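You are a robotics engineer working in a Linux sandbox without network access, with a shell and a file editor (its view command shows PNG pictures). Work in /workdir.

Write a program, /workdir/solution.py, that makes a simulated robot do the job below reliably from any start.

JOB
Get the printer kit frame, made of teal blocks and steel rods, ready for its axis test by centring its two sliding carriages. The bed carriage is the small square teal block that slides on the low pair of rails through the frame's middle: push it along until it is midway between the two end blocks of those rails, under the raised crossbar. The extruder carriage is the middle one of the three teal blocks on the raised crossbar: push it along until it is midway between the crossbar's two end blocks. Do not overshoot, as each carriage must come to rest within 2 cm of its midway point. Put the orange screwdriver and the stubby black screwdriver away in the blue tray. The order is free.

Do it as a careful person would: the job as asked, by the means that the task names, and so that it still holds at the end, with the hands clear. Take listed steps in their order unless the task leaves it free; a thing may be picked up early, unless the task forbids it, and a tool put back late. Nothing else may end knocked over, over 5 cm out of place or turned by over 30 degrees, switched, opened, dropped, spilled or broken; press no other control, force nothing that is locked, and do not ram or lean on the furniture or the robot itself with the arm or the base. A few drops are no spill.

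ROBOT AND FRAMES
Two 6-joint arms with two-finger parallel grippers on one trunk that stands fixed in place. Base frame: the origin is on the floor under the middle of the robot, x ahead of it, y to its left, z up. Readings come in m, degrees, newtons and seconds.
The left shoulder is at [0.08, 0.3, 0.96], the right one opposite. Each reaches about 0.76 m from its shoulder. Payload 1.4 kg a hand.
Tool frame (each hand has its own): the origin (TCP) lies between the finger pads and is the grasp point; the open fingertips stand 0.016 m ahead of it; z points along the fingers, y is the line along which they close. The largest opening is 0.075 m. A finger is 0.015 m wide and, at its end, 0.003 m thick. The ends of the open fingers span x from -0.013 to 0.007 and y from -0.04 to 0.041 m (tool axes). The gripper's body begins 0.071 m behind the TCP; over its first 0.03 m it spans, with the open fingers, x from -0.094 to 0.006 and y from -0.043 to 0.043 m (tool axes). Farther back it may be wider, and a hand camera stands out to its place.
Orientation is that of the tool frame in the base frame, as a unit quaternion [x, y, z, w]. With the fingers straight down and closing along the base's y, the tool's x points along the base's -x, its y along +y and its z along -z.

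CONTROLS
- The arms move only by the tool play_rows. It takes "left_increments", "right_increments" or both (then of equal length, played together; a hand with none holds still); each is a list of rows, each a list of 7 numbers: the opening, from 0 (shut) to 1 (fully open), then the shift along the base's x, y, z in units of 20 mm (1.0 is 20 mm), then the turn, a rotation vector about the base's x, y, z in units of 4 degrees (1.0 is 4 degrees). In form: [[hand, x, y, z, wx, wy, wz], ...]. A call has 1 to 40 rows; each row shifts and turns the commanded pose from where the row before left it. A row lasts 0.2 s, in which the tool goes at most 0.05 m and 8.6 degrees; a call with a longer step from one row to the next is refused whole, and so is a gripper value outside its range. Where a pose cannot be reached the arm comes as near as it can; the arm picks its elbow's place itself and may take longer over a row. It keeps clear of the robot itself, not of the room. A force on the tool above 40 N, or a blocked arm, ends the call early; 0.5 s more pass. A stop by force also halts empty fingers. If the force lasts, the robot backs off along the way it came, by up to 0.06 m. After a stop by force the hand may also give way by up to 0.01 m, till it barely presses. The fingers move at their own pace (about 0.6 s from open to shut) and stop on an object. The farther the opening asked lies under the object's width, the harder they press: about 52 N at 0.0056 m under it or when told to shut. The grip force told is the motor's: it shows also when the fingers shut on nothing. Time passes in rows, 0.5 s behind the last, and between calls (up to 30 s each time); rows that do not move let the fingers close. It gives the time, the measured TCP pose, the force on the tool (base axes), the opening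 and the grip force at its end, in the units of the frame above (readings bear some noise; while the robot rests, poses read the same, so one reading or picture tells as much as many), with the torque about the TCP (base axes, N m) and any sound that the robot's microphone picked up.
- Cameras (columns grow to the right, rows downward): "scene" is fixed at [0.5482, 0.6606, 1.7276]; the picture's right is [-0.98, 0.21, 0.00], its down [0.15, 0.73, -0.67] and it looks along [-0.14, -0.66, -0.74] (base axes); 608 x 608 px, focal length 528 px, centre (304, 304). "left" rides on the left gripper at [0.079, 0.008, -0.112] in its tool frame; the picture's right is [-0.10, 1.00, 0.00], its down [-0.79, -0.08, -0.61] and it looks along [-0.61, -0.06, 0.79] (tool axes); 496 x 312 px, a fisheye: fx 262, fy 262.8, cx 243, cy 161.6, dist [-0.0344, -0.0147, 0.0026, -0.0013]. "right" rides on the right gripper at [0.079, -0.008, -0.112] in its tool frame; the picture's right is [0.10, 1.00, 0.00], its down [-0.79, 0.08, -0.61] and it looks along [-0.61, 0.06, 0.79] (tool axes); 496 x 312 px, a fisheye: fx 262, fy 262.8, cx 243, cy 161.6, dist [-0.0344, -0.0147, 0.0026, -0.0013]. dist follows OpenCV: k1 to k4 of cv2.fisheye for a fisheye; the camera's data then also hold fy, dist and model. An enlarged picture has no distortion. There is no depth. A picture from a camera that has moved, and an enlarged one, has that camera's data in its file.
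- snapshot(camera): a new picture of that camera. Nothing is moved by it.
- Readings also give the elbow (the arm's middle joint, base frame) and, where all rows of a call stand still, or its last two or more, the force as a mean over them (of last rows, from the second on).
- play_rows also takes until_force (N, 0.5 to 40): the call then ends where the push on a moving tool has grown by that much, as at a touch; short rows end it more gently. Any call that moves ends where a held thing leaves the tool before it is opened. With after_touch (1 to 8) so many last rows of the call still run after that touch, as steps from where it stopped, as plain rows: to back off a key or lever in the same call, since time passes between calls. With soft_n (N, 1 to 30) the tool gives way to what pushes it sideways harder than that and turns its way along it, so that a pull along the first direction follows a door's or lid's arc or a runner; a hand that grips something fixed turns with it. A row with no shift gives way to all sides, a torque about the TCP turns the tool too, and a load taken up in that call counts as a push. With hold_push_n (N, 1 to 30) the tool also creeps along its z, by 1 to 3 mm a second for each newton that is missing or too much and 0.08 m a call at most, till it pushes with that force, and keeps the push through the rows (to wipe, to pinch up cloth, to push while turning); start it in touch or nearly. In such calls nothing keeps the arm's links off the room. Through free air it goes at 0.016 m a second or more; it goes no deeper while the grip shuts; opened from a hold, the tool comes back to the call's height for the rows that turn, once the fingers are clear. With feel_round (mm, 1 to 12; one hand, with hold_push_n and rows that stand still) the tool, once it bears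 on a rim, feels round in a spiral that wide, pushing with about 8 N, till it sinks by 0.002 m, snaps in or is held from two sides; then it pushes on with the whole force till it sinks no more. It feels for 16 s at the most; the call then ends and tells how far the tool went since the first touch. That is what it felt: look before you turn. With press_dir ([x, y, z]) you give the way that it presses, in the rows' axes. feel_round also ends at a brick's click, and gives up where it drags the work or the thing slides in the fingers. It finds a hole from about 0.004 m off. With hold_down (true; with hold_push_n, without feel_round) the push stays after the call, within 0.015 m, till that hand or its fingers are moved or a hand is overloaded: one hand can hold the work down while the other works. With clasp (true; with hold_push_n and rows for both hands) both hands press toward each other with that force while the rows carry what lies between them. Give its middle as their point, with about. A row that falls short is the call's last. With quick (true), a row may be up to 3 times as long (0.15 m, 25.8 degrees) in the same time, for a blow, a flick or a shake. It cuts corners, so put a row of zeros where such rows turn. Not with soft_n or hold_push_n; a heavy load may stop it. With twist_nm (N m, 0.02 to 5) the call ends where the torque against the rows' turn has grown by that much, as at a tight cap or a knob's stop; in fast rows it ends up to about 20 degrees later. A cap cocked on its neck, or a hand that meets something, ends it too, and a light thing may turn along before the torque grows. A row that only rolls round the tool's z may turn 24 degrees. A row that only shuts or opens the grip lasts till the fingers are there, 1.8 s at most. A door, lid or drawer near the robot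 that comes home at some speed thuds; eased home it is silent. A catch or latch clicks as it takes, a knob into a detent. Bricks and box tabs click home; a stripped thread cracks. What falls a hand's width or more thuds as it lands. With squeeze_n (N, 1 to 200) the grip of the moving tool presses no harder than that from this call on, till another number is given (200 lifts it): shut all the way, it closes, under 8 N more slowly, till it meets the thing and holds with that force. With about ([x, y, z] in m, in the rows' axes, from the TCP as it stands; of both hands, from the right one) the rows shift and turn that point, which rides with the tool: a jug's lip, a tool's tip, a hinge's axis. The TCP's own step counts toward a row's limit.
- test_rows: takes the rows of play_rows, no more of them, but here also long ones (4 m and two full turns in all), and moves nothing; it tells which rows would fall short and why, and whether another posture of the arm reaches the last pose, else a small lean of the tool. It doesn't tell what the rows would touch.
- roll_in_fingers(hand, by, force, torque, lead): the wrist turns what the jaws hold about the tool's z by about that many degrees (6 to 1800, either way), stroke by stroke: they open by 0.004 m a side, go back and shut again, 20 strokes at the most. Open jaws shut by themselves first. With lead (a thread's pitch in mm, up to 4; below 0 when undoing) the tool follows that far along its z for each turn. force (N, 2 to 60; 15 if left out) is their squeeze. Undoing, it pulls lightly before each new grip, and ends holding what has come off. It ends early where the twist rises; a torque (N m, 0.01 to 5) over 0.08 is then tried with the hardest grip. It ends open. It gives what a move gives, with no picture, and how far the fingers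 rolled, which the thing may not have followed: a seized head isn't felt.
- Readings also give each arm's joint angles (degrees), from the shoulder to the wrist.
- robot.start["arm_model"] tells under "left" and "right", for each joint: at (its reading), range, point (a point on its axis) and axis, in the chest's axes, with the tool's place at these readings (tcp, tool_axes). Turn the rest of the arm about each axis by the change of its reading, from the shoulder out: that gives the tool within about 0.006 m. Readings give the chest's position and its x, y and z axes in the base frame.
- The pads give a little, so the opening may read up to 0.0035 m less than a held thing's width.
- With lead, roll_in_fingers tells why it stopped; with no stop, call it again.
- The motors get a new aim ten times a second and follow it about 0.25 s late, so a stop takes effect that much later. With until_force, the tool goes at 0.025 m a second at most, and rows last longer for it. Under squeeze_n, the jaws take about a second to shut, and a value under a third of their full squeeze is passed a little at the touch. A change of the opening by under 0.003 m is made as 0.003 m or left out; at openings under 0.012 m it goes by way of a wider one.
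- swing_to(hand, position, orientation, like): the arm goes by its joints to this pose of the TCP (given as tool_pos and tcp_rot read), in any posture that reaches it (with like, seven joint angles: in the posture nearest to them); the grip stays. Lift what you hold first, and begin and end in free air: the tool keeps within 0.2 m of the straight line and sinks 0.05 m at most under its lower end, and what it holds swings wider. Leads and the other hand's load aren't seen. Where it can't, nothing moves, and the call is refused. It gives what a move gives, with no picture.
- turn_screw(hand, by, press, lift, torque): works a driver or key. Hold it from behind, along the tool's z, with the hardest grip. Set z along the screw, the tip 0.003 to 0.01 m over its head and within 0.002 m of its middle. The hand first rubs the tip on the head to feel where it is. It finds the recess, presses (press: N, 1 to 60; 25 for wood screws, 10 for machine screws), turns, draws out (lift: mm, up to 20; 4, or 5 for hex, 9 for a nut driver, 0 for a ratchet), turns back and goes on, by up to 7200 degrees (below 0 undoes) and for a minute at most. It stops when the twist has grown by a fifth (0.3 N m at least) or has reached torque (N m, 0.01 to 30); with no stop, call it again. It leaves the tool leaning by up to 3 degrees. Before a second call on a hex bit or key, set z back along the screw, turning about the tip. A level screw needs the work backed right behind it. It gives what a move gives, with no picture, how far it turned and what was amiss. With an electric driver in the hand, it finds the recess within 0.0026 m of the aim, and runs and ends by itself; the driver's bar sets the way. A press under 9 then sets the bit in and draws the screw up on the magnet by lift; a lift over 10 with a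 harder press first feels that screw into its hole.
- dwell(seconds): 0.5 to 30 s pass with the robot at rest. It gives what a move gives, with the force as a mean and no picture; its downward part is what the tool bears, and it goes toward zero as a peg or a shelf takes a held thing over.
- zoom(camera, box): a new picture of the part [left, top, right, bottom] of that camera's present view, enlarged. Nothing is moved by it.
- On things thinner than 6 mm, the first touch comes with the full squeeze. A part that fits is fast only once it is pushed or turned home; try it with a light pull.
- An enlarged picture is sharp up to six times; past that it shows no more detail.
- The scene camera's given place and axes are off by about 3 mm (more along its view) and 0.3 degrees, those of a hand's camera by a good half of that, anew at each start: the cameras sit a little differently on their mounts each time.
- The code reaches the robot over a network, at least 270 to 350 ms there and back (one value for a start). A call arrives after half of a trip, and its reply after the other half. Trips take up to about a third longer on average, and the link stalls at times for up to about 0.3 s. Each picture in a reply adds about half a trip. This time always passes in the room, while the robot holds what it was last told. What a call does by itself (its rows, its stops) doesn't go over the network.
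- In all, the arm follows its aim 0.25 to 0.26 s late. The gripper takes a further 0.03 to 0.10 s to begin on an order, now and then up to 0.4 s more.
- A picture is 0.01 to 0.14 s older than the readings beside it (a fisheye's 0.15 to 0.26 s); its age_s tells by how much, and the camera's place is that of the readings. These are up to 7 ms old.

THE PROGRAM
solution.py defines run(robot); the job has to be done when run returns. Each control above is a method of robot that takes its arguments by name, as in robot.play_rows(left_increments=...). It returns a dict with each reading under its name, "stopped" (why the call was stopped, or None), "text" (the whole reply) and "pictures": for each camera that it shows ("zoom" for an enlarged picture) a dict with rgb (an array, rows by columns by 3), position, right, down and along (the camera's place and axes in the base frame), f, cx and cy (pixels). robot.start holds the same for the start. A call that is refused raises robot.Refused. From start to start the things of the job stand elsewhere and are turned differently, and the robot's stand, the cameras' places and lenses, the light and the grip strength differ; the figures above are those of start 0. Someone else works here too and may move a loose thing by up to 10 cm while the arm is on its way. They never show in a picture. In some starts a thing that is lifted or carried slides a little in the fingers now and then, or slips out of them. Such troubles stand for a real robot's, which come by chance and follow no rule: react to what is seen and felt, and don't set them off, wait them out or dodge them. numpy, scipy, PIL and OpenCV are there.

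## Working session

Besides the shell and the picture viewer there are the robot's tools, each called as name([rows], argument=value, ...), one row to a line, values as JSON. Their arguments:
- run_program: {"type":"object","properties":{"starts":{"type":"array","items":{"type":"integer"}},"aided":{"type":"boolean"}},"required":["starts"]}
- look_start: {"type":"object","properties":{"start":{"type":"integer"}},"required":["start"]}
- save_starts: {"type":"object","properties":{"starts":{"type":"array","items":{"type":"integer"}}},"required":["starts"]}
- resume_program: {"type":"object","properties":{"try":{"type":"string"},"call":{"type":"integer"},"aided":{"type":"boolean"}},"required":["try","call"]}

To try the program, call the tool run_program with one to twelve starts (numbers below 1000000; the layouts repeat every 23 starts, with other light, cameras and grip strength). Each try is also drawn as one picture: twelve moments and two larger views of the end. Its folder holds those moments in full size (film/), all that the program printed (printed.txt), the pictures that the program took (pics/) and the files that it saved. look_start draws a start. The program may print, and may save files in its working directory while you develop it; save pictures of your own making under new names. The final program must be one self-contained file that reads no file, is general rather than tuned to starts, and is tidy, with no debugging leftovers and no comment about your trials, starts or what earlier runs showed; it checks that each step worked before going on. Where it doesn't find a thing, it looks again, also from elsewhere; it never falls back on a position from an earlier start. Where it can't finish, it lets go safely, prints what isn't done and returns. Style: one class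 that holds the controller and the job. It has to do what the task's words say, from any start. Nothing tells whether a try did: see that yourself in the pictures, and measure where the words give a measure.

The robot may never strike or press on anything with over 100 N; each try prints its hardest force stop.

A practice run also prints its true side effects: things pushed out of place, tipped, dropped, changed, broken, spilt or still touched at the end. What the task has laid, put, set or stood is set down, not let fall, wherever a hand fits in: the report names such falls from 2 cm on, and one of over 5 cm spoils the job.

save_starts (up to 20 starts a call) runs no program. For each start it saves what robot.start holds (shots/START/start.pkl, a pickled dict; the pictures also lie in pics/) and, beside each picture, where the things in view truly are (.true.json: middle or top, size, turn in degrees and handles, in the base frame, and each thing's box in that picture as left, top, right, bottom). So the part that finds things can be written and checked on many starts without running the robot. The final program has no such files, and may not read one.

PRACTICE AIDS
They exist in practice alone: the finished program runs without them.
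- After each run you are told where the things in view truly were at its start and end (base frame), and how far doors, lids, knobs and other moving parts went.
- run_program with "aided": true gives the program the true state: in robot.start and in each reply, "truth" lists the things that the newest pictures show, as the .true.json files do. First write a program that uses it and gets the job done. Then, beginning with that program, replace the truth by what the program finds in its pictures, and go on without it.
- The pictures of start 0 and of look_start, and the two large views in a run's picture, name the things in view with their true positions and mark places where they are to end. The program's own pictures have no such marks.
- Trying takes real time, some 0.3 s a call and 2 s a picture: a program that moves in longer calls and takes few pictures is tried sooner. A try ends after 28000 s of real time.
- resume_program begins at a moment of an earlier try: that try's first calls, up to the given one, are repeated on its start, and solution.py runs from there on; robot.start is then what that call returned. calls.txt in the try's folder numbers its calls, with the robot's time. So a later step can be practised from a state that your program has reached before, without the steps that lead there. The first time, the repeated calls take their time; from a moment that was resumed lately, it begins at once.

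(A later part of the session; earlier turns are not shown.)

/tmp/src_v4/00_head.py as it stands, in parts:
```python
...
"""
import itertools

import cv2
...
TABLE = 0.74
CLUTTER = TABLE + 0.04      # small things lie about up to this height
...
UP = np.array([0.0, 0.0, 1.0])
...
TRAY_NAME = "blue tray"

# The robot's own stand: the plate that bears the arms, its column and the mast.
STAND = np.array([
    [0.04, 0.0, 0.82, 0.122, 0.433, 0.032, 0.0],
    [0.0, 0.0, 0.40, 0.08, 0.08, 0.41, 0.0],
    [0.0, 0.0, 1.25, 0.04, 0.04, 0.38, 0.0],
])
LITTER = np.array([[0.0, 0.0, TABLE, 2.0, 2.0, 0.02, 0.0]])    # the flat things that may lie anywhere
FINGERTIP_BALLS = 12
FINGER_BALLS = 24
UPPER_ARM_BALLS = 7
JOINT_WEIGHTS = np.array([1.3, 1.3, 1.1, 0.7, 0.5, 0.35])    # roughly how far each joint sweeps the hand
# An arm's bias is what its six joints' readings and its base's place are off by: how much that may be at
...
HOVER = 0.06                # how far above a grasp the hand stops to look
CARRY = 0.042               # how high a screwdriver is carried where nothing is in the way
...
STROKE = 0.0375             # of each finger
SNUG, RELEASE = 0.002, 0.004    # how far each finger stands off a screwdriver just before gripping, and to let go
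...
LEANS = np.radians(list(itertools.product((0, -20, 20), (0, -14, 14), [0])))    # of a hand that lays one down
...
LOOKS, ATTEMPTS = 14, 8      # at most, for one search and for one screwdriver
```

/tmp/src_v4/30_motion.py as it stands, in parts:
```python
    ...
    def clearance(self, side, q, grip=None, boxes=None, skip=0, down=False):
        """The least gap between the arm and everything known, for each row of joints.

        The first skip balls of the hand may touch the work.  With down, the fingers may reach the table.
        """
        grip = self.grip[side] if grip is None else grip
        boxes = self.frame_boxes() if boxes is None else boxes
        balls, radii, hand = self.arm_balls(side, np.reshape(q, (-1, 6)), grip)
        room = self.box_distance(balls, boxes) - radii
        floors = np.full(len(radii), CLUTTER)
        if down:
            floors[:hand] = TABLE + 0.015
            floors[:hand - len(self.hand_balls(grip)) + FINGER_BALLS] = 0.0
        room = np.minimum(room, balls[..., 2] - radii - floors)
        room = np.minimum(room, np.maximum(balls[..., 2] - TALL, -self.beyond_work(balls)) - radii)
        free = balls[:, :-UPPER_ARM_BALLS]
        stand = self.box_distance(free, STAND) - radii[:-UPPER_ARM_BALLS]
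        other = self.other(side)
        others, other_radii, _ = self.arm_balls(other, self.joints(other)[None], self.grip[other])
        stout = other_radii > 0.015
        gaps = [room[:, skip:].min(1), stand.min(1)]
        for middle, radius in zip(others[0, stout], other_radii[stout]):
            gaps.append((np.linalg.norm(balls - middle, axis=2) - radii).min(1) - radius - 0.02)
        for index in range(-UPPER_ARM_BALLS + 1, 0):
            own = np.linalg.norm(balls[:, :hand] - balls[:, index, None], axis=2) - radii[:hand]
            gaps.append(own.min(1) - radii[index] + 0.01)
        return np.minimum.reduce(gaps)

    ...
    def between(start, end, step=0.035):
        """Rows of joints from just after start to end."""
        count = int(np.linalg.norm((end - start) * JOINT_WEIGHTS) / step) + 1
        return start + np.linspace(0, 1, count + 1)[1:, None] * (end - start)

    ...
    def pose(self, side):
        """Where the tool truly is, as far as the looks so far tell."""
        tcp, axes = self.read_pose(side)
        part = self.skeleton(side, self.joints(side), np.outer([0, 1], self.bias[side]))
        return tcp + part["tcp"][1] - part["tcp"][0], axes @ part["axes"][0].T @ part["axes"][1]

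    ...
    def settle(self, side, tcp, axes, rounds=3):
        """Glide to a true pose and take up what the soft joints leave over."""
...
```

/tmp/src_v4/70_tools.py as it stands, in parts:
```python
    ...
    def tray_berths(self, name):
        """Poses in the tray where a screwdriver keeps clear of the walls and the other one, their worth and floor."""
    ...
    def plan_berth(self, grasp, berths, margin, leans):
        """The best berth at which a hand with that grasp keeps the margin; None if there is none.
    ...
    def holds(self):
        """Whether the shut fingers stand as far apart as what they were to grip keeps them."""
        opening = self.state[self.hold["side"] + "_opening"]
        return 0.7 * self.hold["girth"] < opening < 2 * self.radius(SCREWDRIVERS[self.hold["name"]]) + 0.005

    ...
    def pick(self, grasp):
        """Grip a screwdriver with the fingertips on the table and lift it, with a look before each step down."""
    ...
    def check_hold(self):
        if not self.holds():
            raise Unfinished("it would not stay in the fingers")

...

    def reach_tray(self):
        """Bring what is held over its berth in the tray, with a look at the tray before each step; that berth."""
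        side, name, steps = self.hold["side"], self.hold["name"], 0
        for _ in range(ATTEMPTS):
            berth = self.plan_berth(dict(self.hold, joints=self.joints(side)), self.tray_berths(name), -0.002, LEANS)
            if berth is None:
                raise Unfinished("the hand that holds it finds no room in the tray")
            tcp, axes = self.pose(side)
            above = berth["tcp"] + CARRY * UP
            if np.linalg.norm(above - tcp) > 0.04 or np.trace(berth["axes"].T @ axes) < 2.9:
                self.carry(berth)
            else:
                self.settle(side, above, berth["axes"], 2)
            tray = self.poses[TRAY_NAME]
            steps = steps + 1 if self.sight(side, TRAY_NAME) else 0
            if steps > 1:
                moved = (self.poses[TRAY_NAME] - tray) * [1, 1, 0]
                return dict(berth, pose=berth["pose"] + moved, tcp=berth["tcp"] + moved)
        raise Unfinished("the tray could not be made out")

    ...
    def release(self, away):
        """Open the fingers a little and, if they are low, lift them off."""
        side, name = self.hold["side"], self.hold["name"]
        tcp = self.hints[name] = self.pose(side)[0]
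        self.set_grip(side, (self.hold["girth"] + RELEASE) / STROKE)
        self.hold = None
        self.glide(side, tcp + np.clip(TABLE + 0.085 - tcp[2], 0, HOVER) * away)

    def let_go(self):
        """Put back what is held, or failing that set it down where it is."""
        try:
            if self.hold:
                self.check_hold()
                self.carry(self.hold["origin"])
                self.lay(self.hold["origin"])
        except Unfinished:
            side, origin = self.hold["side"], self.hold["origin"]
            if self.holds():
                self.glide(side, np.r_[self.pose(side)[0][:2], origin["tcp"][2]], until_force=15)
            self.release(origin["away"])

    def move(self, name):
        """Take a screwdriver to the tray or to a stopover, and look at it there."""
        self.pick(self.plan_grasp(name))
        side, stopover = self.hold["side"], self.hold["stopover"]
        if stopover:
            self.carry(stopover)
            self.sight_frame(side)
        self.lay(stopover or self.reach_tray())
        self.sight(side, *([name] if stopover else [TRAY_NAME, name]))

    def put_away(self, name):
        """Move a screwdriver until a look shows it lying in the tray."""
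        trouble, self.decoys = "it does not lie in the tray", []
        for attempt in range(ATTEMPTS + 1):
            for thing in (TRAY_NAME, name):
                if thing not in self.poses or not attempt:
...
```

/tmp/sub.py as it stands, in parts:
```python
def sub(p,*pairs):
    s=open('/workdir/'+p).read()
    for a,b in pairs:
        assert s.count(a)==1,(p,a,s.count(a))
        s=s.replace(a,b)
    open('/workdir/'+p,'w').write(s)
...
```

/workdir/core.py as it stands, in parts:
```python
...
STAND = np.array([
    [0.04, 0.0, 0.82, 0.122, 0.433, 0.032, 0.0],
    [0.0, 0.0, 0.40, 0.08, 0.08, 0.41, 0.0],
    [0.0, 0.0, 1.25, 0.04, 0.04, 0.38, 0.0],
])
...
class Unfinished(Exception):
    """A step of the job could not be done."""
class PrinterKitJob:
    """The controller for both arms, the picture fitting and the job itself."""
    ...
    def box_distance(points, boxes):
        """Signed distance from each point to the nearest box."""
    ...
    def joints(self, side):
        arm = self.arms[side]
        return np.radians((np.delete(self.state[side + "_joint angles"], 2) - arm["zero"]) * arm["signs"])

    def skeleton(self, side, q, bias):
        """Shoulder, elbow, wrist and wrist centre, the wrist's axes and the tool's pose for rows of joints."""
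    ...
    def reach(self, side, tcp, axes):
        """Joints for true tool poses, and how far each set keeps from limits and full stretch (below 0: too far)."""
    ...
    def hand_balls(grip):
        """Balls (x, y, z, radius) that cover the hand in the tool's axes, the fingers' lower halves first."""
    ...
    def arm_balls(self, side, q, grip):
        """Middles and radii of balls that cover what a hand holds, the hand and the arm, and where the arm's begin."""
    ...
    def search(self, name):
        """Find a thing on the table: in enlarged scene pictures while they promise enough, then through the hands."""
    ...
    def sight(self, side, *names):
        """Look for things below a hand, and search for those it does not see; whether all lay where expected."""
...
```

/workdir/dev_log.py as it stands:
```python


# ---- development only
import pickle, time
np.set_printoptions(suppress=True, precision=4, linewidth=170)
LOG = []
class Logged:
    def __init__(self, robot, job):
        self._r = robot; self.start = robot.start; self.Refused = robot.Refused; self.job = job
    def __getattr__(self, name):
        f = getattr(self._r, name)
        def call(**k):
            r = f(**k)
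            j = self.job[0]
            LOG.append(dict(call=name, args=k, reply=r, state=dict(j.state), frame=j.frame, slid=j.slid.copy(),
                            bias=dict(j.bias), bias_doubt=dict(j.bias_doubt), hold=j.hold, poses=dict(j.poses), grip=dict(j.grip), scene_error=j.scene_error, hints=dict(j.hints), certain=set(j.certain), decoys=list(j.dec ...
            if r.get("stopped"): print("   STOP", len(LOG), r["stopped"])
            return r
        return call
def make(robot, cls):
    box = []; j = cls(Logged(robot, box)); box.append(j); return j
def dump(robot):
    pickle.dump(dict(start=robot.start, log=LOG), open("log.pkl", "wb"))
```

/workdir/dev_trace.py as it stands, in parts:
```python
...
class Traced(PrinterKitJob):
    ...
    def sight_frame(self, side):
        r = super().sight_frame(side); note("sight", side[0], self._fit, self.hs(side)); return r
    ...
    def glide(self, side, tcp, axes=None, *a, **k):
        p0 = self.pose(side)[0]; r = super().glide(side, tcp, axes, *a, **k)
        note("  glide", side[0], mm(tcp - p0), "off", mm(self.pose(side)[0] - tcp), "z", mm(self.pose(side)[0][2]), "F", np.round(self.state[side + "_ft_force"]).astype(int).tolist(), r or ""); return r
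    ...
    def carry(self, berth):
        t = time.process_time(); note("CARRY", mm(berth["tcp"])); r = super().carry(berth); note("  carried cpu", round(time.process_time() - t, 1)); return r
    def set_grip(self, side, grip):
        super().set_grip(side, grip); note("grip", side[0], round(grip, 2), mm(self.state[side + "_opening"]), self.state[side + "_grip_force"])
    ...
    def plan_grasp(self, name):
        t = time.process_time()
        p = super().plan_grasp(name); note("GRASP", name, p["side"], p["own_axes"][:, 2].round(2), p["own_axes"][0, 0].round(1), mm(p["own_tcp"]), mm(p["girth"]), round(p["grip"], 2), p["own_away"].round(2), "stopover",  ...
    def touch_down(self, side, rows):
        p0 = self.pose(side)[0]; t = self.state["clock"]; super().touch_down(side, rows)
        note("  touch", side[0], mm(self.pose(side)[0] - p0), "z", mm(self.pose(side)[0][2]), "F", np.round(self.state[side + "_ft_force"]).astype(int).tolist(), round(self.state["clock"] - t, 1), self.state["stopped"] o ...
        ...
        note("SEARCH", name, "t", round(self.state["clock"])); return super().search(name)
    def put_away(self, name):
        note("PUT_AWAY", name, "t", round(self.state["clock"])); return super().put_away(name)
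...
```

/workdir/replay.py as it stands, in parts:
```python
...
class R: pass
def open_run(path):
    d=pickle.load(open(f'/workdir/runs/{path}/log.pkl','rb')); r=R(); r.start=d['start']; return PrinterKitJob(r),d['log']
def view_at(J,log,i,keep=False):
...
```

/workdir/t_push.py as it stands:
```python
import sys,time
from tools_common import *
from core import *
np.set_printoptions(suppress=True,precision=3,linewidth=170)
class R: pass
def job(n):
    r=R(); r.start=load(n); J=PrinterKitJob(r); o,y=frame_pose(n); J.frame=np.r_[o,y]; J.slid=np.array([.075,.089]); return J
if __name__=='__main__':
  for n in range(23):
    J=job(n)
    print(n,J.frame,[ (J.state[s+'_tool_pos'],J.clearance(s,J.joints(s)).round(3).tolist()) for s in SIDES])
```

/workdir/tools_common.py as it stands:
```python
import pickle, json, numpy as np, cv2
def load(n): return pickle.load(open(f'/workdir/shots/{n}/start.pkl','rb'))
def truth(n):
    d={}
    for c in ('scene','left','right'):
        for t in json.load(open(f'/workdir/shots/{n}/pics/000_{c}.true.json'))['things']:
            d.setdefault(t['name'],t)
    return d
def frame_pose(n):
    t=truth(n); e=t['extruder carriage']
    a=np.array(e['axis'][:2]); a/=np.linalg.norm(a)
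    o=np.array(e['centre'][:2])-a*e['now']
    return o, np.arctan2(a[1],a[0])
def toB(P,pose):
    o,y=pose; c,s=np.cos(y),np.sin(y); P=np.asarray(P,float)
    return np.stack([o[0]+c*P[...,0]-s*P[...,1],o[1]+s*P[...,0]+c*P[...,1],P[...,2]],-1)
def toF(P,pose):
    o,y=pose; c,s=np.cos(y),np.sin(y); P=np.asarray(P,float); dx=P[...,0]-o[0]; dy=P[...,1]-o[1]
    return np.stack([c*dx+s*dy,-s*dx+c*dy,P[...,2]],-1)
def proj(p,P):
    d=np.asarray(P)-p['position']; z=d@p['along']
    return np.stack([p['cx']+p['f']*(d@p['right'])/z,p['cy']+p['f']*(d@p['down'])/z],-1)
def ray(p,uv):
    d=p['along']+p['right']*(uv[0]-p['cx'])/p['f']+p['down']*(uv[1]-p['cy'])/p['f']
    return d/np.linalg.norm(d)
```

```bash
cd /workdir; export OMP_NUM_THREADS=1; cat > /tmp/b1.py <<'E'
import pickle,re,collections,sys
sys.path.insert(0,'/workdir')
from replay import *
d=pickle.load(open('runs/016_start42/body.pkl','rb')); r=R(); r.start=d['start']; J=PrinterKitJob(r); J.state=d['state']
C=collections.Counter(re.sub(r'[\d.]+','#',o['text'])[:150] for o in d['out'])
for k,v in C.most_common(8): print(v,k)
print([o['text'][:300] for o in d['out'][:4]])
E
python3 /tmp/b1.py
```

```text
367 every row is in reach
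64 left hand would fall short: row #, #, #, #, #, #, #, #, #, #, #, #, #, # (row #: the arm would meet the robot's body; short by # m and # degrees; no c
59 left hand would fall short: row #, #, #, #, #, #, #, #, #, #, #, #, # (row #: the arm would meet the robot's body; short by # m and # degrees; no clea
51 left hand would fall short: row #, #, #, #, #, #, #, #, #, #, #, # (row #: the arm would meet the robot's body; short by # m and # degrees; no clear p
33 left hand would fall short: row #, #, #, #, #, #, #, #, #, #, # (row #: the arm would meet the robot's body; short by # m and # degrees; no clear post
27 left hand would fall short: row #, #, #, #, #, #, #, #, #, #, #, #, #, #, # (row #: the arm would meet the robot's body; short by # m and # degrees; n
27 left hand would fall short: row #, #, #, #, #, #, #, #, #, # (row #: the arm would meet the robot's body; short by # m and # degrees; no clear posture
26 left hand would fall short: row #, #, #, #, #, #, # (row #: the arm would meet the robot's body; short by # m and # degrees; no clear posture reaches 
["left hand would fall short: row 29, 30, 31 (row 29: the arm would meet the robot's body; short by 0.004 m and 0.0 degrees; no clear posture reaches the last pose from here; it does with the tool turned by [-5.0, 14.0, -4.0] degrees about the base axes)", "left hand would fall short: row 17, 18, 19, 20, 21, 22, 23, 24, 25, 26, 27, 28, 29, 30, 31 (row 17: the arm would meet the robot's body; short by 0.004 m and 0.0 degrees; no clear posture reaches the last pose from here; it does with the tool turned by [-1.0, -12.0, 9.0] degrees about the base axes)", "left hand would fall short: row 19, 20, 21, 22, 23, 24, 25, 26, 27, 28, 29, 30, 31 (row 19: the arm would meet the robot's body; short by 0.008 m and 0.0 degrees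; no clear posture reaches the last pose from here; it does with the tool turned by [4.0, 10.0, -11.0] degrees about the base axes)", 'left hand would fall short: row 7, 8, 31 (row 7: joint 4 at its end (1 is at the shoulder); short by 0.023 m and 1.0 degrees; another posture of the arm reaches the last pose)']
```

```bash
cd /workdir; export OMP_NUM_THREADS=1; cat > /tmp/b1.py <<'E'
import pickle,re,collections,sys
sys.path.insert(0,'/workdir')
from replay import *
d=pickle.load(open('runs/016_start42/body.pkl','rb')); r=R(); r.start=d['start']; J=PrinterKitJob(r); J.state=d['state']
B=[];F=[]
for o in d['out']:
    t=o['text']
    if t.startswith('every'): F.append(o['q']); continue
    m=re.search(r'\(row (\d+): (.*?); short by ([\d.]+) m',t); k=int(m[1])
    if k<=12 or 'body' not in m[2]: continue
    z=o['zs'][k-12]+float(m[3])
    q,_=J.reach('left',np.r_[o['xy'],z],o['A']); B.append(q[0]); 
    if k>13: F.append(o['q'][:k-12])
B=np.array(B);F=np.vstack(F); print(B.shape,F.shape)
def gaps(q):
    balls,radii,hand=J.arm_balls('left',q,0.3)
    g=[J.box_distance(balls[:,:-7],STAND[i:i+1])-radii[:-7] for i in range(3)]
    own=np.linalg.norm(balls[:,:hand,None]-balls[:,None,-6:],axis=3)-radii[:hand,None]-radii[-1]
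    return g,own,balls,radii,hand
if __name__=='__main__':
    g,own,balls,radii,hand=gaps(B)
    pc=lambda x:np.percentile(x,[0,5,25,50,75,95,100]).round(3)
    print('plate',pc(g[0].min(1)),'own',pc(own.min((1,2))),'mast',pc(g[2].min(1)))
    print('hist plate',np.histogram(g[0].min(1),np.arange(-.02,.1,.005))[0])
    print('hist own',np.histogram(own.min((1,2)),np.arange(-.02,.1,.005))[0])
    gf,of,*_=gaps(F); print('free plate',pc(gf[0].min(1)),'own',pc(of.min((1,2))))
    far=g[0].min(1)>0.025
    print(far.sum(),'own of those',pc(own.min((1,2))[far]))
    print(collections.Counter(map(tuple,np.array(np.unravel_index(own[far].reshape(far.sum(),-1).argmin(1),own.shape[1:])).T.tolist())).most_common(12))
    print(collections.Counter(g[0][~far].argmin(1).tolist()).most_common(12)); print(hand)
    tcp=J.skeleton('left',B,np.zeros(9))['tcp']; print(np.c_[tcp,np.degrees(B),g[0].min(1),own.min((1,2))][far][:25].round(3))
E
python3 /tmp/b1.py
```

```text
(504, 6) (12402, 6)
plate [-0.01  -0.005  0.002  0.01   0.023  0.032  0.055] own [0.007 0.026 0.061 0.105 0.186 0.236 0.263] mast [0.021 0.034 0.068 0.107 0.205 0.336 0.387]
hist plate [ 0  2 19 70 87 68 56 42 54 68 24  9  0  1  3  1  0  0  0  0  0  0  0]
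hist own [ 0  0  0  0  0  7  2  1 14 12 13 17 17 11 11 18 15 19 13 16 22  9 14]
free plate [-0.012  0.01   0.034  0.053  0.076  0.115  0.171] own [0.004 0.037 0.074 0.112 0.163 0.227 0.263]
106 own of those [0.01  0.024 0.057 0.102 0.172 0.234 0.245]
[((39, 0), 17), ((45, 4), 10), ((45, 2), 9), ((45, 3), 8), ((33, 5), 7), ((35, 5), 7), ((39, 4), 6), ((45, 0), 5), ((45, 1), 4), ((39, 3), 4), ((32, 5), 4), ((29, 5), 3)]
[(45, 144), (2, 71), (3, 37), (1, 28), (0, 26), (22, 16), (4, 10), (23, 10), (16, 8), (8, 8), (38, 7), (10, 5)]
46
[[  0.232  -0.043   0.786 -55.105  31.825 112.008  29.919  33.268  92.018   0.028   0.212]
 [  0.245   0.002   0.869 -78.092   8.466 140.544  -6.706 -34.542  43.281   0.032   0.139]
 [  0.211   0.126   0.843 -54.73    7.386 129.68   42.295  -0.341  30.349   0.025   0.084]
 [  0.207   0.255   0.857 -44.39    4.825 138.361  51.973 -21.934  12.376   0.026   0.011]
 [  0.287  -0.177   0.836 -72.43   38.095 101.255  -1.222 -12.43   58.837   0.031   0.234]
 [  0.228   0.254   0.841  18.95  -17.744 159.999  26.445  26.326 -38.003   0.032   0.033]
 [  0.229  -0.149   0.852 -79.225  50.     66.114  51.753 -26.319  11.723   0.029   0.172]
 [  0.222   0.283   0.804  -7.008  -6.039 153.286  29.806  11.281  55.79    0.029   0.056]
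 [  0.172   0.24    0.919  -8.941 -28.395 140.014  68.997   1.307 -60.602   0.051   0.023]
 [  0.267  -0.078   0.893 -79.404  22.018 119.429   3.523 -37.492  69.198   0.038   0.211]
 [  0.265  -0.097   0.804 -69.424  33.43  107.732  10.99   -9.55   35.909   0.03    0.223]
 [  0.229   0.248   0.882 -51.481  20.455 126.985  66.841 -28.624  31.855   0.031   0.068]
 [  0.196  -0.036   0.885 -76.728  30.319  89.578  59.158 -13.865  20.682   0.025   0.137]
 [  0.211   0.07    0.82  -58.351  34.983 101.745  59.234  -1.655   4.084   0.027   0.102]
 [  0.228   0.117   0.812 -60.208  37.274 106.463  59.656 -15.142  16.156   0.028   0.097]
 [  0.217   0.144   0.803 -44.399  12.814 134.386  32.509   5.817  20.458   0.029   0.067]
 [  0.223   0.092   0.875 -73.581 -15.869 154.443  10.943 -21.665  62.251   0.031   0.101]
 [  0.274  -0.187   0.8   -71.871  42.99   98.949  -4.045  -9.012  36.689   0.026   0.237]
 [  0.156   0.508   0.837  65.192 -15.021 153.156  29.504  13.637 112.933   0.028   0.066]
 [  0.215   0.036   0.81  -59.124  29.427 108.289  44.417  -0.645  -5.557   0.028   0.126]
 [  0.235   0.041   0.823 -66.493  24.733 113.797  38.646 -14.991  19.131   0.029   0.129]
 [  0.197   0.306   0.909 -32.078  -8.997 137.391  77.189 -12.019  94.653   0.05    0.035]
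 [  0.241   0.391   0.82   51.875  11.328 139.817  33.417  26.415 -17.555   0.027   0.041]
 [  0.229   0.174   0.835 -49.663  -0.416 140.794  39.544  -2.287  69.167   0.028   0.104]
 [  0.222  -0.164   0.847 -69.519  29.166 106.533  12.363  18.396  87.305   0.027   0.225]]
```

```bash
cd /workdir; export OMP_NUM_THREADS=1; cat > /tmp/b2.py <<'E'
import sys; sys.path.insert(0,'/tmp')
from b1 import *
g,own,balls,radii,hand=gaps(B); gf,of,*_=gaps(F)
hb=J.hand_balls(0.3)
for i in range(g[0].shape[1]):
    sel=g[0].argmin(1)==i
    if sel.sum()>2 or i>=hand: print(i,hb[i].round(3) if i<hand else '',sel.sum(),'bound',np.percentile(g[0][sel,i],[5,50,95]).round(3) if sel.any() else '', 'free min',np.sort(gf[0][:,i])[[0,5,20]].round(3))
# plate geometry: finger-limited boundary points
sel=g[0].argmin(1)<4
p=balls[sel,g[0].argmin(1)[sel]]; gg=g[0].min(1)[sel]
for name,m in (('top',(p[:,0]<0.155)&(np.abs(p[:,1])<0.42)),('front',(p[:,2]<0.85)&(np.abs(p[:,1])<0.42))):
    print(name,m.sum(),np.percentile(gg[m],[5,50,95]).round(3) if m.any() else '')
sel=g[0].argmin(1)==45; p=balls[sel,45]; print(np.c_[p,g[0].min(1)[sel]][np.argsort(p[:,0])][::6].round(3))
E
python3 /tmp/b2.py
```

```text
(504, 6) (12402, 6)
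0 [-0.007 -0.013  0.011  0.005] 29 bound [0.005 0.012 0.025] free min [-0.001  0.001  0.006]
1 [-0.007  0.013  0.011  0.005] 32 bound [0.001 0.01  0.05 ] free min [-0.006 -0.002  0.005]
2 [ 0.002 -0.013  0.011  0.005] 73 bound [-0.002  0.01   0.024] free min [-0.007 -0.002  0.003]
3 [0.002 0.013 0.011 0.005] 40 bound [-0.007  0.014  0.026] free min [-0.008 -0.006  0.004]
4 [-0.013 -0.014 -0.002  0.007] 14 bound [0.007 0.025 0.026] free min [0.003 0.012 0.015]
8 [-0.02  -0.016 -0.018  0.009] 9 bound [0.016 0.022 0.025] free min [0.013 0.019 0.024]
10 [-0.002 -0.016 -0.018  0.009] 10 bound [0.015 0.025 0.027] free min [0.011 0.011 0.016]
11 [-0.002  0.016 -0.018  0.009] 3 bound [0.024 0.025 0.026] free min [0.008 0.008 0.016]
12 [-0.03  -0.018 -0.036  0.011] 7 bound [0.023 0.029 0.033] free min [0.019 0.021 0.026]
13 [-0.03   0.018 -0.036  0.011] 3 bound [0.018 0.024 0.026] free min [0.015 0.019 0.028]
14 [-0.004 -0.019 -0.036  0.011] 12 bound [0.024 0.028 0.03 ] free min [0.007 0.01  0.017]
15 [-0.004  0.019 -0.036  0.011] 3 bound [0.026 0.028 0.028] free min [0.004 0.006 0.022]
16 [-0.055 -0.02  -0.055  0.013] 26 bound [0.013 0.028 0.033] free min [-0.009  0.017  0.023]
17 [-0.055  0.02  -0.055  0.013] 4 bound [0.015 0.032 0.035] free min [0.008 0.019 0.027]
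20 [-0.006 -0.022 -0.058  0.014] 11 bound [0.005 0.029 0.03 ] free min [0.002 0.014 0.022]
22 [-0.084 -0.019 -0.068  0.012] 23 bound [0.007 0.019 0.036] free min [-0.003  0.008  0.017]
23 [-0.084  0.019 -0.068  0.012] 15 bound [-0.     0.018  0.038] free min [-0.001  0.01   0.02 ]
24 [-0.078 -0.028 -0.086  0.018] 12 bound [0.01  0.032 0.036] free min [0.002 0.007 0.01 ]
26 [-0.078  0.028 -0.086  0.018] 3 bound [0.024 0.029 0.036] free min [-0.002  0.001  0.022]
35 [-0.01   0.028 -0.086  0.018] 3 bound [0.011 0.027 0.028] free min [0.009 0.01  0.017]
37 [-0.044  0.    -0.14   0.031] 3 bound [0.002 0.003 0.004] free min [0.001 0.007 0.012]
38 [-0.044  0.    -0.165  0.031] 7 bound [0.001 0.003 0.004] free min [0.001 0.004 0.012]
45 [ 0.089  0.    -0.123  0.022] 145 bound [-0.006  0.     0.01 ] free min [-0.012 -0.012 -0.006]
46  0 bound  free min [0.014 0.021 0.036]
47  0 bound  free min [0.033 0.045 0.056]
48  2 bound [0.009 0.01  0.01 ] free min [0.009 0.024 0.038]
49  0 bound  free min [0.05  0.063 0.077]
50  0 bound  free min [0.083 0.096 0.109]
51  0 bound  free min [0.117 0.126 0.138]
52  0 bound  free min [0.151 0.155 0.168]
53  0 bound  free min [0.181 0.186 0.196]
54  0 bound  free min [0.202 0.214 0.223]
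top 25 [-0.003  0.007  0.022]
front 12 [-0.008 -0.     0.018]
[[ 0.017  0.437  0.868 -0.005]
 [ 0.08  -0.14   0.873 -0.001]
 [ 0.089  0.401  0.882  0.008]
 [ 0.097 -0.047  0.87  -0.004]
 [ 0.107 -0.021  0.872 -0.002]
 [ 0.117  0.441  0.865 -0.006]
 [ 0.123  0.109  0.876  0.002]
 [ 0.127 -0.136  0.876  0.002]
 [ 0.13   0.194  0.876  0.002]
 [ 0.132 -0.01   0.877  0.003]
 [ 0.135  0.034  0.874  0.   ]
 [ 0.14  -0.081  0.877  0.003]
 [ 0.144  0.259  0.874  0.   ]
 [ 0.15   0.023  0.901  0.027]
 [ 0.152 -0.123  0.879  0.005]
 [ 0.155  0.151  0.878  0.004]
 [ 0.158  0.001  0.87  -0.004]
 [ 0.16   0.255  0.875  0.001]
 [ 0.162  0.415  0.883  0.009]
 [ 0.164 -0.098  0.87  -0.004]
 [ 0.166 -0.043  0.868 -0.006]
 [ 0.168  0.355  0.877  0.004]
 [ 0.171  0.105  0.871 -0.001]
 [ 0.176  0.179  0.86  -0.006]
 [ 0.178  0.107  0.871  0.003]]
```

```bash
cd /workdir; export OMP_NUM_THREADS=1; cat > /tmp/b3.py <<'E'
import sys; sys.path.insert(0,'/tmp')
from b1 import *
from scipy.optimize import minimize, differential_evolution
ex=[[6.8,-1.6,143.5,42.4,5.3,20.1],[-5.2,6.1,159.7,-14.1,-33.5,29.2],[9.3,6.9,156.7,20.1,-5.3,-56.3]]
ex=np.radians(ex)*J.arms['left']['signs']
exr=np.radians([[70.7,60.2,62.8,35.9,0.1,87.6],[68.8,61.8,61.1,37.9,-0.3,91.8],[56.6,44.6,95.3,27.4,-13.2,41.3]])*J.arms['right']['signs']*[-1,1,1,1,-1,-1]
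B2=np.vstack([ex,exr,B]); PB=J.skeleton('left',B2,np.zeros(9)); PF=J.skeleton('left',F,np.zeros(9))
print(PB['tcp'][:6], J.arms['left']['base'])
g,own,balls,radii,hand=gaps(B2[:6]); print(g[0].min(1),g[0].argmin(1),own.min((1,2)),[np.unravel_index(o.argmin(),o.shape) for o in own])
base=J.arms['left']['base']
def model(x,P):
    S=x[:20].reshape(5,4); c=P['tcp'][:,None]+S[:,:3]@P['axes'].transpose(0,2,1)
    plate=J.box_distance(c,STAND)-S[:,3]
    r=np.hypot(*(c-base)[...,:2].transpose(2,0,1))-x[20]; h=c[...,2]-x[21]
    col=np.hypot(np.maximum(r,0),np.maximum(h,0))+np.minimum(np.maximum(r,h),0)-S[:,3]
    return np.minimum(plate,col)
def cost(x):
    b=model(x,PB).min(1); f=model(x,PF).min(1)
    return np.sqrt(b**2+1e-6).mean()+ 6*np.maximum(-f,0).mean()
x=np.array([0,0,-.02,.035, -.04,0,-.06,.06, -.044,0,-.11,.05, .089,0,-.123,.022, -.044,0,-.17,.033, .05,.96])
r=minimize(cost,x,method='Powell',options=dict(maxfev=6000,xtol=1e-3,direc=np.eye(22)*.004)); x=r.x
print(x[:20].reshape(5,4).round(3),x[20:],r.fun)
b=model(x,PB); f=model(x,PF); print(np.percentile(b.min(1),[0,5,25,50,75,90,95,99,100]).round(3),np.percentile(f.min(1),[0,.1,1]).round(3), np.bincount(b.argmin(1)), b[:6].min(1), b[:6].argmin(1))
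np.save('/tmp/x.npy',x)
E
python3 /tmp/b3.py
```

```text
(504, 6) (12402, 6)
[[ 0.211  0.282  0.831]
 [ 0.297  0.211  0.805]
 [ 0.2    0.298  0.763]
 [ 0.208 -0.254  0.783]
 [ 0.225 -0.249  0.776]
 [ 0.24  -0.093  0.768]] [0.06 0.3  0.96]
[0.038 0.005 0.005 0.019 0.019 0.009] [ 3 45 33 35 45 45] [0.007 0.055 0.066 0.246 0.246 0.226] [(np.int64(45), np.int64(4)), (np.int64(45), np.int64(5)), (np.int64(33), np.int64(5)), (np.int64(39), np.int64(0)), (np.int64(39), np.int64(0)), (np.int64(39), np.int64(0))]
[[-0.001 -0.036  0.009  0.015]
 [-0.038 -0.01  -0.068  0.064]
 [-0.004  0.035  0.007  0.016]
 [ 0.081  0.008 -0.12   0.022]
 [-0.039  0.007 -0.153  0.042]] [0.073 0.937] 0.0044943281688969655
[-0.035 -0.007 -0.001  0.001  0.002  0.009  0.013  0.024  0.03 ] [-0.037 -0.013 -0.003] [132 144  74 149  11] [-0.     0.001 -0.013  0.013  0.013  0.006] [3 3 1 1 3 3]
```

```bash
cd /workdir; cat t_carry.py; ls shots | tr '\n' ' '
```

```text
from t_push import *
from cand import true_pose
def put(J,side,q):
    a=J.arms[side]; J.state[side+'_joint angles']=np.insert(np.degrees(q)*a['signs']+a['zero'],2,0); p=J.skeleton(side,q[None],np.zeros(9))
    J.state[side+'_tool_pos']=p['tcp'][0]; J.state[side+'_tcp_rot']=Rotation.from_matrix(p['axes'][0]).as_quat()
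def parked(n):
    J=job(n); J.state=dict(J.state)
    for s in SIDES: put(J,s,PARKED*[np.sign(J.arms[s]['base'][1]),1,1,1,1,1])
    tr=truth(n)['finished parts tray']; J.poses[TRAY_NAME]=J.hints[TRAY_NAME]=np.r_[tr['centre'][:2],np.radians(tr['yaw'])]
    J.stopovers=lambda name:(np.array([[.35,.08,a] for a in np.arange(0,6.2,.3)]),0,TABLE)
    return J
def lifted(J,g):
    tool=SCREWDRIVERS[g['name']]; pose=J.poses.pop(g['name']); tcp,axes=J.hand_pose(tool,g['own_tcp'],g['own_axes'],pose)
    put(J,g['side'],J.reach(g['side'],tcp+CARRY*J.spin(g['own_away'],pose[2]),axes)[0][0])
    balls=J.tool_balls(tool); balls[:,:3]=(balls[:,:3]-g['own_tcp'])@g['own_axes']; J.hold=dict(g,balls=balls); J.grip[g['side']]=0.
if __name__=='__main__':
  for n in map(int,sys.argv[1:]):
    J=parked(n); J.slid[:]=0
    for name in SCREWDRIVERS: J.poses[name]=true_pose(n,name)
    for name in SCREWDRIVERS:
        try: g=J.plan_grasp(name)
        except Unfinished: print(n,name[:6],'FAIL'); continue
        lifted(J,g); s=g['side']; b=g['stopover'] or J.plan_berth(dict(J.hold,joints=J.joints(s)),J.tray_berths(name),-.002,LEANS); out=[]
        def sweep(side,path):
            p=J.skeleton(side,path,np.zeros(9))['tcp']; F=toF(p,(J.frame[:2],J.frame[2])); r=J.clearance(side,path,boxes=J.obstacles(name),down=True)
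            out.extend([len(path),'umin',F[:,0].min().round(3),'zmax',F[:,2].max().round(3),'high',(F[:,2]>.83).sum(),'room',(r[[0,-1]]*1000).round(),(r[3:-3].min()*1000).round(),'dq',np.abs(np.diff(path,axis=0)).max().round(2)])
        J.sweep=sweep; t=time.time(); real=J.travel; J.travel=lambda *a:(out.append('TRAVEL'),real(*a)); J.carry(b); J.travel=real
        print(n,name[:6],s[0],'RELAY' if g['stopover'] else '',*out,round(time.time()-t,1)); J.poses[name]=b['pose']; J.hold=None; put(J,s,PARKED*[np.sign(J.arms[s]['base'][1]),1,1,1,1,1])
0 1 10 11 12 13 14 15 16 17 18 19 2 20 21 22 23 24 25 26 27 28 29 3 30 31 32 33 34 35 36 37 38 39 4 5 6 7 8 9 
```

```bash
cd /workdir; python3 - <<'E'
import glob,re
out=[]
for p in sorted(glob.glob('runs/01[2-5]*/trace.txt')):
    z=None
    for l in open(p):
        m=re.search(r'LAY \[.*?\] \[(-?\d+), (-?\d+), (\d+)\]',l)
        if m: z=int(m[3])
        m=re.search(r'touch \w \[.*?\] z (\d+) F \[(.*?)\]',l)
        if m and z: out.append((int(m[1])-z,p[5:-10],m[2].split(',')[-1].strip())); z=None
out.sort(); print([o[0] for o in out]); print(out[-7:])
E
```

```text
[-19, -16, -8, -6, -6, -4, -4, -2, -2, -1, -1, -1, -1, -1, 0, 0, 1, 1, 1, 1, 2, 2, 2, 2, 2, 3, 3, 4, 4, 4, 4, 4, 5, 5, 6, 6, 6, 8, 9, 11, 15, 23, 53]
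[(6, '012_start45', '6'), (8, '015_start69', '5'), (9, '015_start42', '4'), (11, '012_start37', '8'), (15, '013_start73', '6'), (23, '013_start73', '8'), (53, '015_start42', '0')]
```

```bash
cd /workdir; export OMP_NUM_THREADS=1; python3 - <<'E'
import sys; sys.path.insert(0,'/tmp')
from sub import *
sub('src/00_head.py',("""# The robot's own stand: the plate that bears the arms, its column and the mast.
""","""# The robot's own stand: the plate that bears the arms, its column, the mast and the arms' pedestals.
"""),("""    [0.0, 0.0, 1.25, 0.04, 0.04, 0.38, 0.0],
])
""","""    [0.0, 0.0, 1.25, 0.04, 0.04, 0.38, 0.0],
    [0.06, 0.3, 0.89, 0.066, 0.066, 0.047, 0.0],
    [0.06, -0.3, 0.89, 0.066, 0.066, 0.047, 0.0],
])
"""),("FINGER_BALLS = 24\n","FINGER_BALLS = 24\nGRIPPER_BALLS = 36\n"),
("""        self.hold = None       ""","""        self.guard = 0.026                                    # the gap that the robot keeps between gripper and stand
        self.hold = None       """))
sub('src/30_motion.py',("""        floors = np.full(len(radii), CLUTTER)
        if down:
            floors[:hand] = TABLE + 0.015
            floors[:hand - len(self.hand_balls(grip)) + FINGER_BALLS] = 0.0
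""","""        floors, held = np.full(len(radii), CLUTTER), hand - len(self.hand_balls(grip))
        if down:
            floors[:hand] = TABLE + 0.015
            floors[:held + FINGER_BALLS] = 0.0
"""),("""        free = balls[:, :-UPPER_ARM_BALLS]
        stand = self.box_distance(free, STAND) - radii[:-UPPER_ARM_BALLS]
""","""        stand = self.box_distance(balls[:, :-UPPER_ARM_BALLS], STAND) - radii[:-UPPER_ARM_BALLS] - 0.004
        stand[:, held:held + GRIPPER_BALLS] -= self.guard
"""))
between('src/70_tools.py','    def reach_tray(self):','    def let_go(self):','''    def lay_in_tray(self):
        """Bring what is held over a berth in the tray and lay it there, with a look at the tray before each step."""
        side, name, steps = self.hold["side"], self.hold["name"], 0
        for _ in range(ATTEMPTS):
            berth = self.plan_berth(dict(self.hold, joints=self.joints(side)), self.tray_berths(name), -0.002, LEANS)
            if berth is None:
                raise Unfinished("the hand that holds it finds no room in the tray")
            tcp, axes = self.pose(side)
            above = berth["tcp"] + CARRY * UP
            if np.linalg.norm(above - tcp) > 0.04 or np.trace(berth["axes"].T @ axes) < 2.9:
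                self.carry(berth)
            else:
                self.settle(side, above, berth["axes"], 2)
            tray = self.poses[TRAY_NAME]
            steps = steps + 1 if self.sight(side, TRAY_NAME) else 0
            if steps > 1:
                moved = (self.poses[TRAY_NAME] - tray) * [1, 1, 0]
                if self.lay(dict(berth, pose=berth["pose"] + moved, tcp=berth["tcp"] + moved)):
                    return
                steps, self.guard = 0, self.guard + 0.008
        raise Unfinished("it could not be brought down into the tray")

    def lay(self, berth):
        """Lower what is held on to a berth below it and let go, or lift it again if it does not get down there."""
        side, name = self.hold["side"], self.hold["name"]
        for lift in (0.032, 0.005):
            self.check_hold()
            self.settle(side, berth["tcp"] + lift * berth["away"], berth["axes"], 2)
        self.touch_down(side, 8)
        if self.pose(side)[0][2] > berth["tcp"][2] + 0.014:
            self.settle(side, berth["tcp"] + CARRY * berth["away"], berth["axes"], 2)
            return False
        self.release(berth["away"])
        self.poses[name] = self.hints[name] = berth["pose"]
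        return True

    def release(self, away):
        """Open the fingers a little and, if they are low, lift them off."""
        side, name = self.hold["side"], self.hold["name"]
        tcp, axes = self.pose(side)
        self.set_grip(side, (self.hold["girth"] + RELEASE) / STROKE)
        self.hold, self.hints[name] = None, tcp
        self.settle(side, tcp + np.clip(TABLE + 0.085 - tcp[2], 0, HOVER) * away, axes, 2)

''')
between('src/70_tools.py','    def let_go(self):','    def put_away(self, name):','''    def let_go(self):
        """Put back what is held, or failing that set it down where it is."""
        if not self.hold:
            return
        side, origin = self.hold["side"], self.hold["origin"]
        with contextlib.suppress(Unfinished):
            self.check_hold()
            self.carry(origin)
            self.lay(origin)
        if self.hold:
            if self.holds():
                self.glide(side, np.r_[self.pose(side)[0][:2], origin["tcp"][2]], until_force=15)
            self.release(origin["away"])

    def move(self, name):
        """Take a screwdriver to the tray or to a stopover, and look at it there."""
        self.pick(self.plan_grasp(name))
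        side, stopover = self.hold["side"], self.hold["stopover"]
        if stopover:
            self.carry(stopover)
            self.sight_frame(side)
            if not self.lay(stopover):
                raise Unfinished("it could not be set down on the way")
        else:
            self.lay_in_tray()
        self.sight(side, *([name] if stopover else [TRAY_NAME, name]))

''')
sub('src/00_head.py',("import itertools\n","import contextlib\nimport itertools\n"))
E
./build.sh dev_log.py dev_trace.py; (python3 t_carry.py 0 1 2 3 4 5 6 7 8 9 10 11 > /tmp/c1.txt 2>&1 &); python3 t_carry.py 12 13 14 15 16 17 18 19 20 21 22 > /tmp/c2.txt 2>&1; sleep 20; cat /tmp/c1.txt /tmp/c2.txt | cut -c1-110
```

```text
0 orange l  32 umin -0.273 zmax 0.865 high 16 room [15. 24.] 11.0 dq 0.14 1.8
0 stubby r  45 umin -0.273 zmax 0.877 high 14 room [35. 27.] 18.0 dq 0.3 2.4
1 orange r  33 umin -0.288 zmax 0.863 high 15 room [19. 26.] 17.0 dq 0.24 1.6
1 stubby r  43 umin -0.287 zmax 0.864 high 11 room [51. 27.] 18.0 dq 0.23 2.1
2 orange r  41 umin -0.273 zmax 0.864 high 15 room [15. 24.] 12.0 dq 0.15 2.0
2 stubby r  57 umin -0.273 zmax 0.863 high 12 room [37. 27.] 17.0 dq 0.18 3.0
3 orange r  38 umin -0.288 zmax 0.862 high 15 room [19. 20.] 18.0 dq 0.22 1.8
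3 stubby r  53 umin -0.287 zmax 0.875 high 13 room [51. 27.] 17.0 dq 0.26 2.6
4 orange r  33 umin -0.3 zmax 0.861 high 13 room [18. 28.] 18.0 dq 0.21 1.7
4 stubby r  44 umin -0.274 zmax 0.878 high 17 room [26. 27.] 21.0 dq 0.22 2.3
5 orange l  32 umin -0.273 zmax 0.865 high 16 room [15. 24.] 12.0 dq 0.11 1.6
5 stubby r  43 umin -0.293 zmax 0.865 high 9 room [26. 23.] 24.0 dq 0.24 2.3
6 orange l  37 umin -0.273 zmax 0.862 high 15 room [15. 28.] 13.0 dq 0.14 1.8
6 stubby l  46 umin -0.281 zmax 0.877 high 15 room [43. 25.] 19.0 dq 0.18 2.2
7 orange r  41 umin -0.294 zmax 0.861 high 15 room [15. 28.] 16.0 dq 0.14 2.2
7 stubby r  51 umin -0.287 zmax 0.864 high 11 room [51. 27.] 21.0 dq 0.2 2.5
8 orange r  36 umin -0.288 zmax 0.863 high 13 room [19. 27.] 19.0 dq 0.23 1.7
8 stubby r  51 umin -0.274 zmax 0.879 high 14 room [26. 25.] 23.0 dq 0.22 2.3
9 orange r  35 umin -0.288 zmax 0.863 high 14 room [22. 28.] 18.0 dq 0.21 1.7
9 stubby r  44 umin -0.274 zmax 0.878 high 14 room [38. 27.] 20.0 dq 0.26 2.3
10 orange l  38 umin -0.277 zmax 0.869 high 24 room [15. 24.] 14.0 dq 0.14 2.0
10 stubby r  49 umin -0.273 zmax 0.866 high 14 room [30. 16.] 18.0 dq 0.26 2.4
11 orange l  34 umin -0.273 zmax 0.861 high 11 room [15. 28.] 11.0 dq 0.12 1.6
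11 stubby r  53 umin -0.293 zmax 0.877 high 16 room [55. 18.] 23.0 dq 0.22 2.6
12 orange l  27 umin -0.273 zmax 0.862 high 14 room [15. 28.] 11.0 dq 0.12 1.4
12 stubby r  36 umin -0.272 zmax 0.875 high 10 room [18. 25.] 13.0 dq 0.34 2.0
13 orange r  41 umin -0.282 zmax 0.861 high 13 room [15. 28.] 12.0 dq 0.22 2.1
13 stubby r  57 umin -0.273 zmax 0.875 high 14 room [37. 27.] 17.0 dq 0.21 2.8
14 orange r  32 umin -0.294 zmax 0.861 high 15 room [15. 28.] 16.0 dq 0.19 1.5
14 stubby r  47 umin -0.273 zmax 0.876 high 15 room [28. 27.] 18.0 dq 0.22 2.4
15 orange r  29 umin -0.288 zmax 0.864 high 15 room [19. 28.] 18.0 dq 0.23 1.4
15 stubby r  38 umin -0.274 zmax 0.866 high 14 room [26. 27.] 20.0 dq 0.23 1.9
16 orange r  35 umin -0.288 zmax 0.863 high 13 room [22. 28.] 17.0 dq 0.2 1.7
16 stubby r  45 umin -0.274 zmax 0.877 high 15 room [38. 27.] 22.0 dq 0.27 2.2
17 orange r  36 umin -0.288 zmax 0.863 high 15 room [22. 28.] 18.0 dq 0.21 1.7
17 stubby r  45 umin -0.274 zmax 0.878 high 14 room [38. 27.] 20.0 dq 0.23 2.1
18 orange r  30 umin -0.3 zmax 0.862 high 14 room [19. 28.] 17.0 dq 0.2 1.5
18 stubby r  39 umin -0.277 zmax 0.866 high 13 room [26. 27.] 20.0 dq 0.21 1.9
19 orange l  40 umin -0.273 zmax 0.866 high 16 room [15. 14.] 13.0 dq 0.12 2.0
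19 stubby r RELAY 33 umin -0.287 zmax 0.874 high 12 room [43. 22.] 20.0 dq 0.21 1.6
20 orange l  38 umin -0.273 zmax 0.868 high 20 room [15. 23.] 13.0 dq 0.14 1.9
20 stubby r  49 umin -0.287 zmax 0.876 high 14 room [43. 27.] 19.0 dq 0.27 2.4
21 orange r  43 umin -0.288 zmax 0.862 high 16 room [21. 28.] 17.0 dq 0.14 2.0
21 stubby r  52 umin -0.285 zmax 0.865 high 11 room [34. 27.] 21.0 dq 0.21 2.4
22 orange r  32 umin -0.3 zmax 0.862 high 13 room [18. 28.] 18.0 dq 0.21 1.5
22 stubby r  49 umin -0.273 zmax 0.875 high 14 room [27. 27.] 18.0 dq 0.23 2.3Traceback (most recent call last):
  File "<stdin>", line 3, in <module>
  File "/tmp/sub.py", line 4, in sub
    assert s.count(a)==1,(p,a,s.count(a))
           ^^^^^^^^^^^^^
AssertionError: ('src/00_head.py', '        self.hold = None       ', 0)
```

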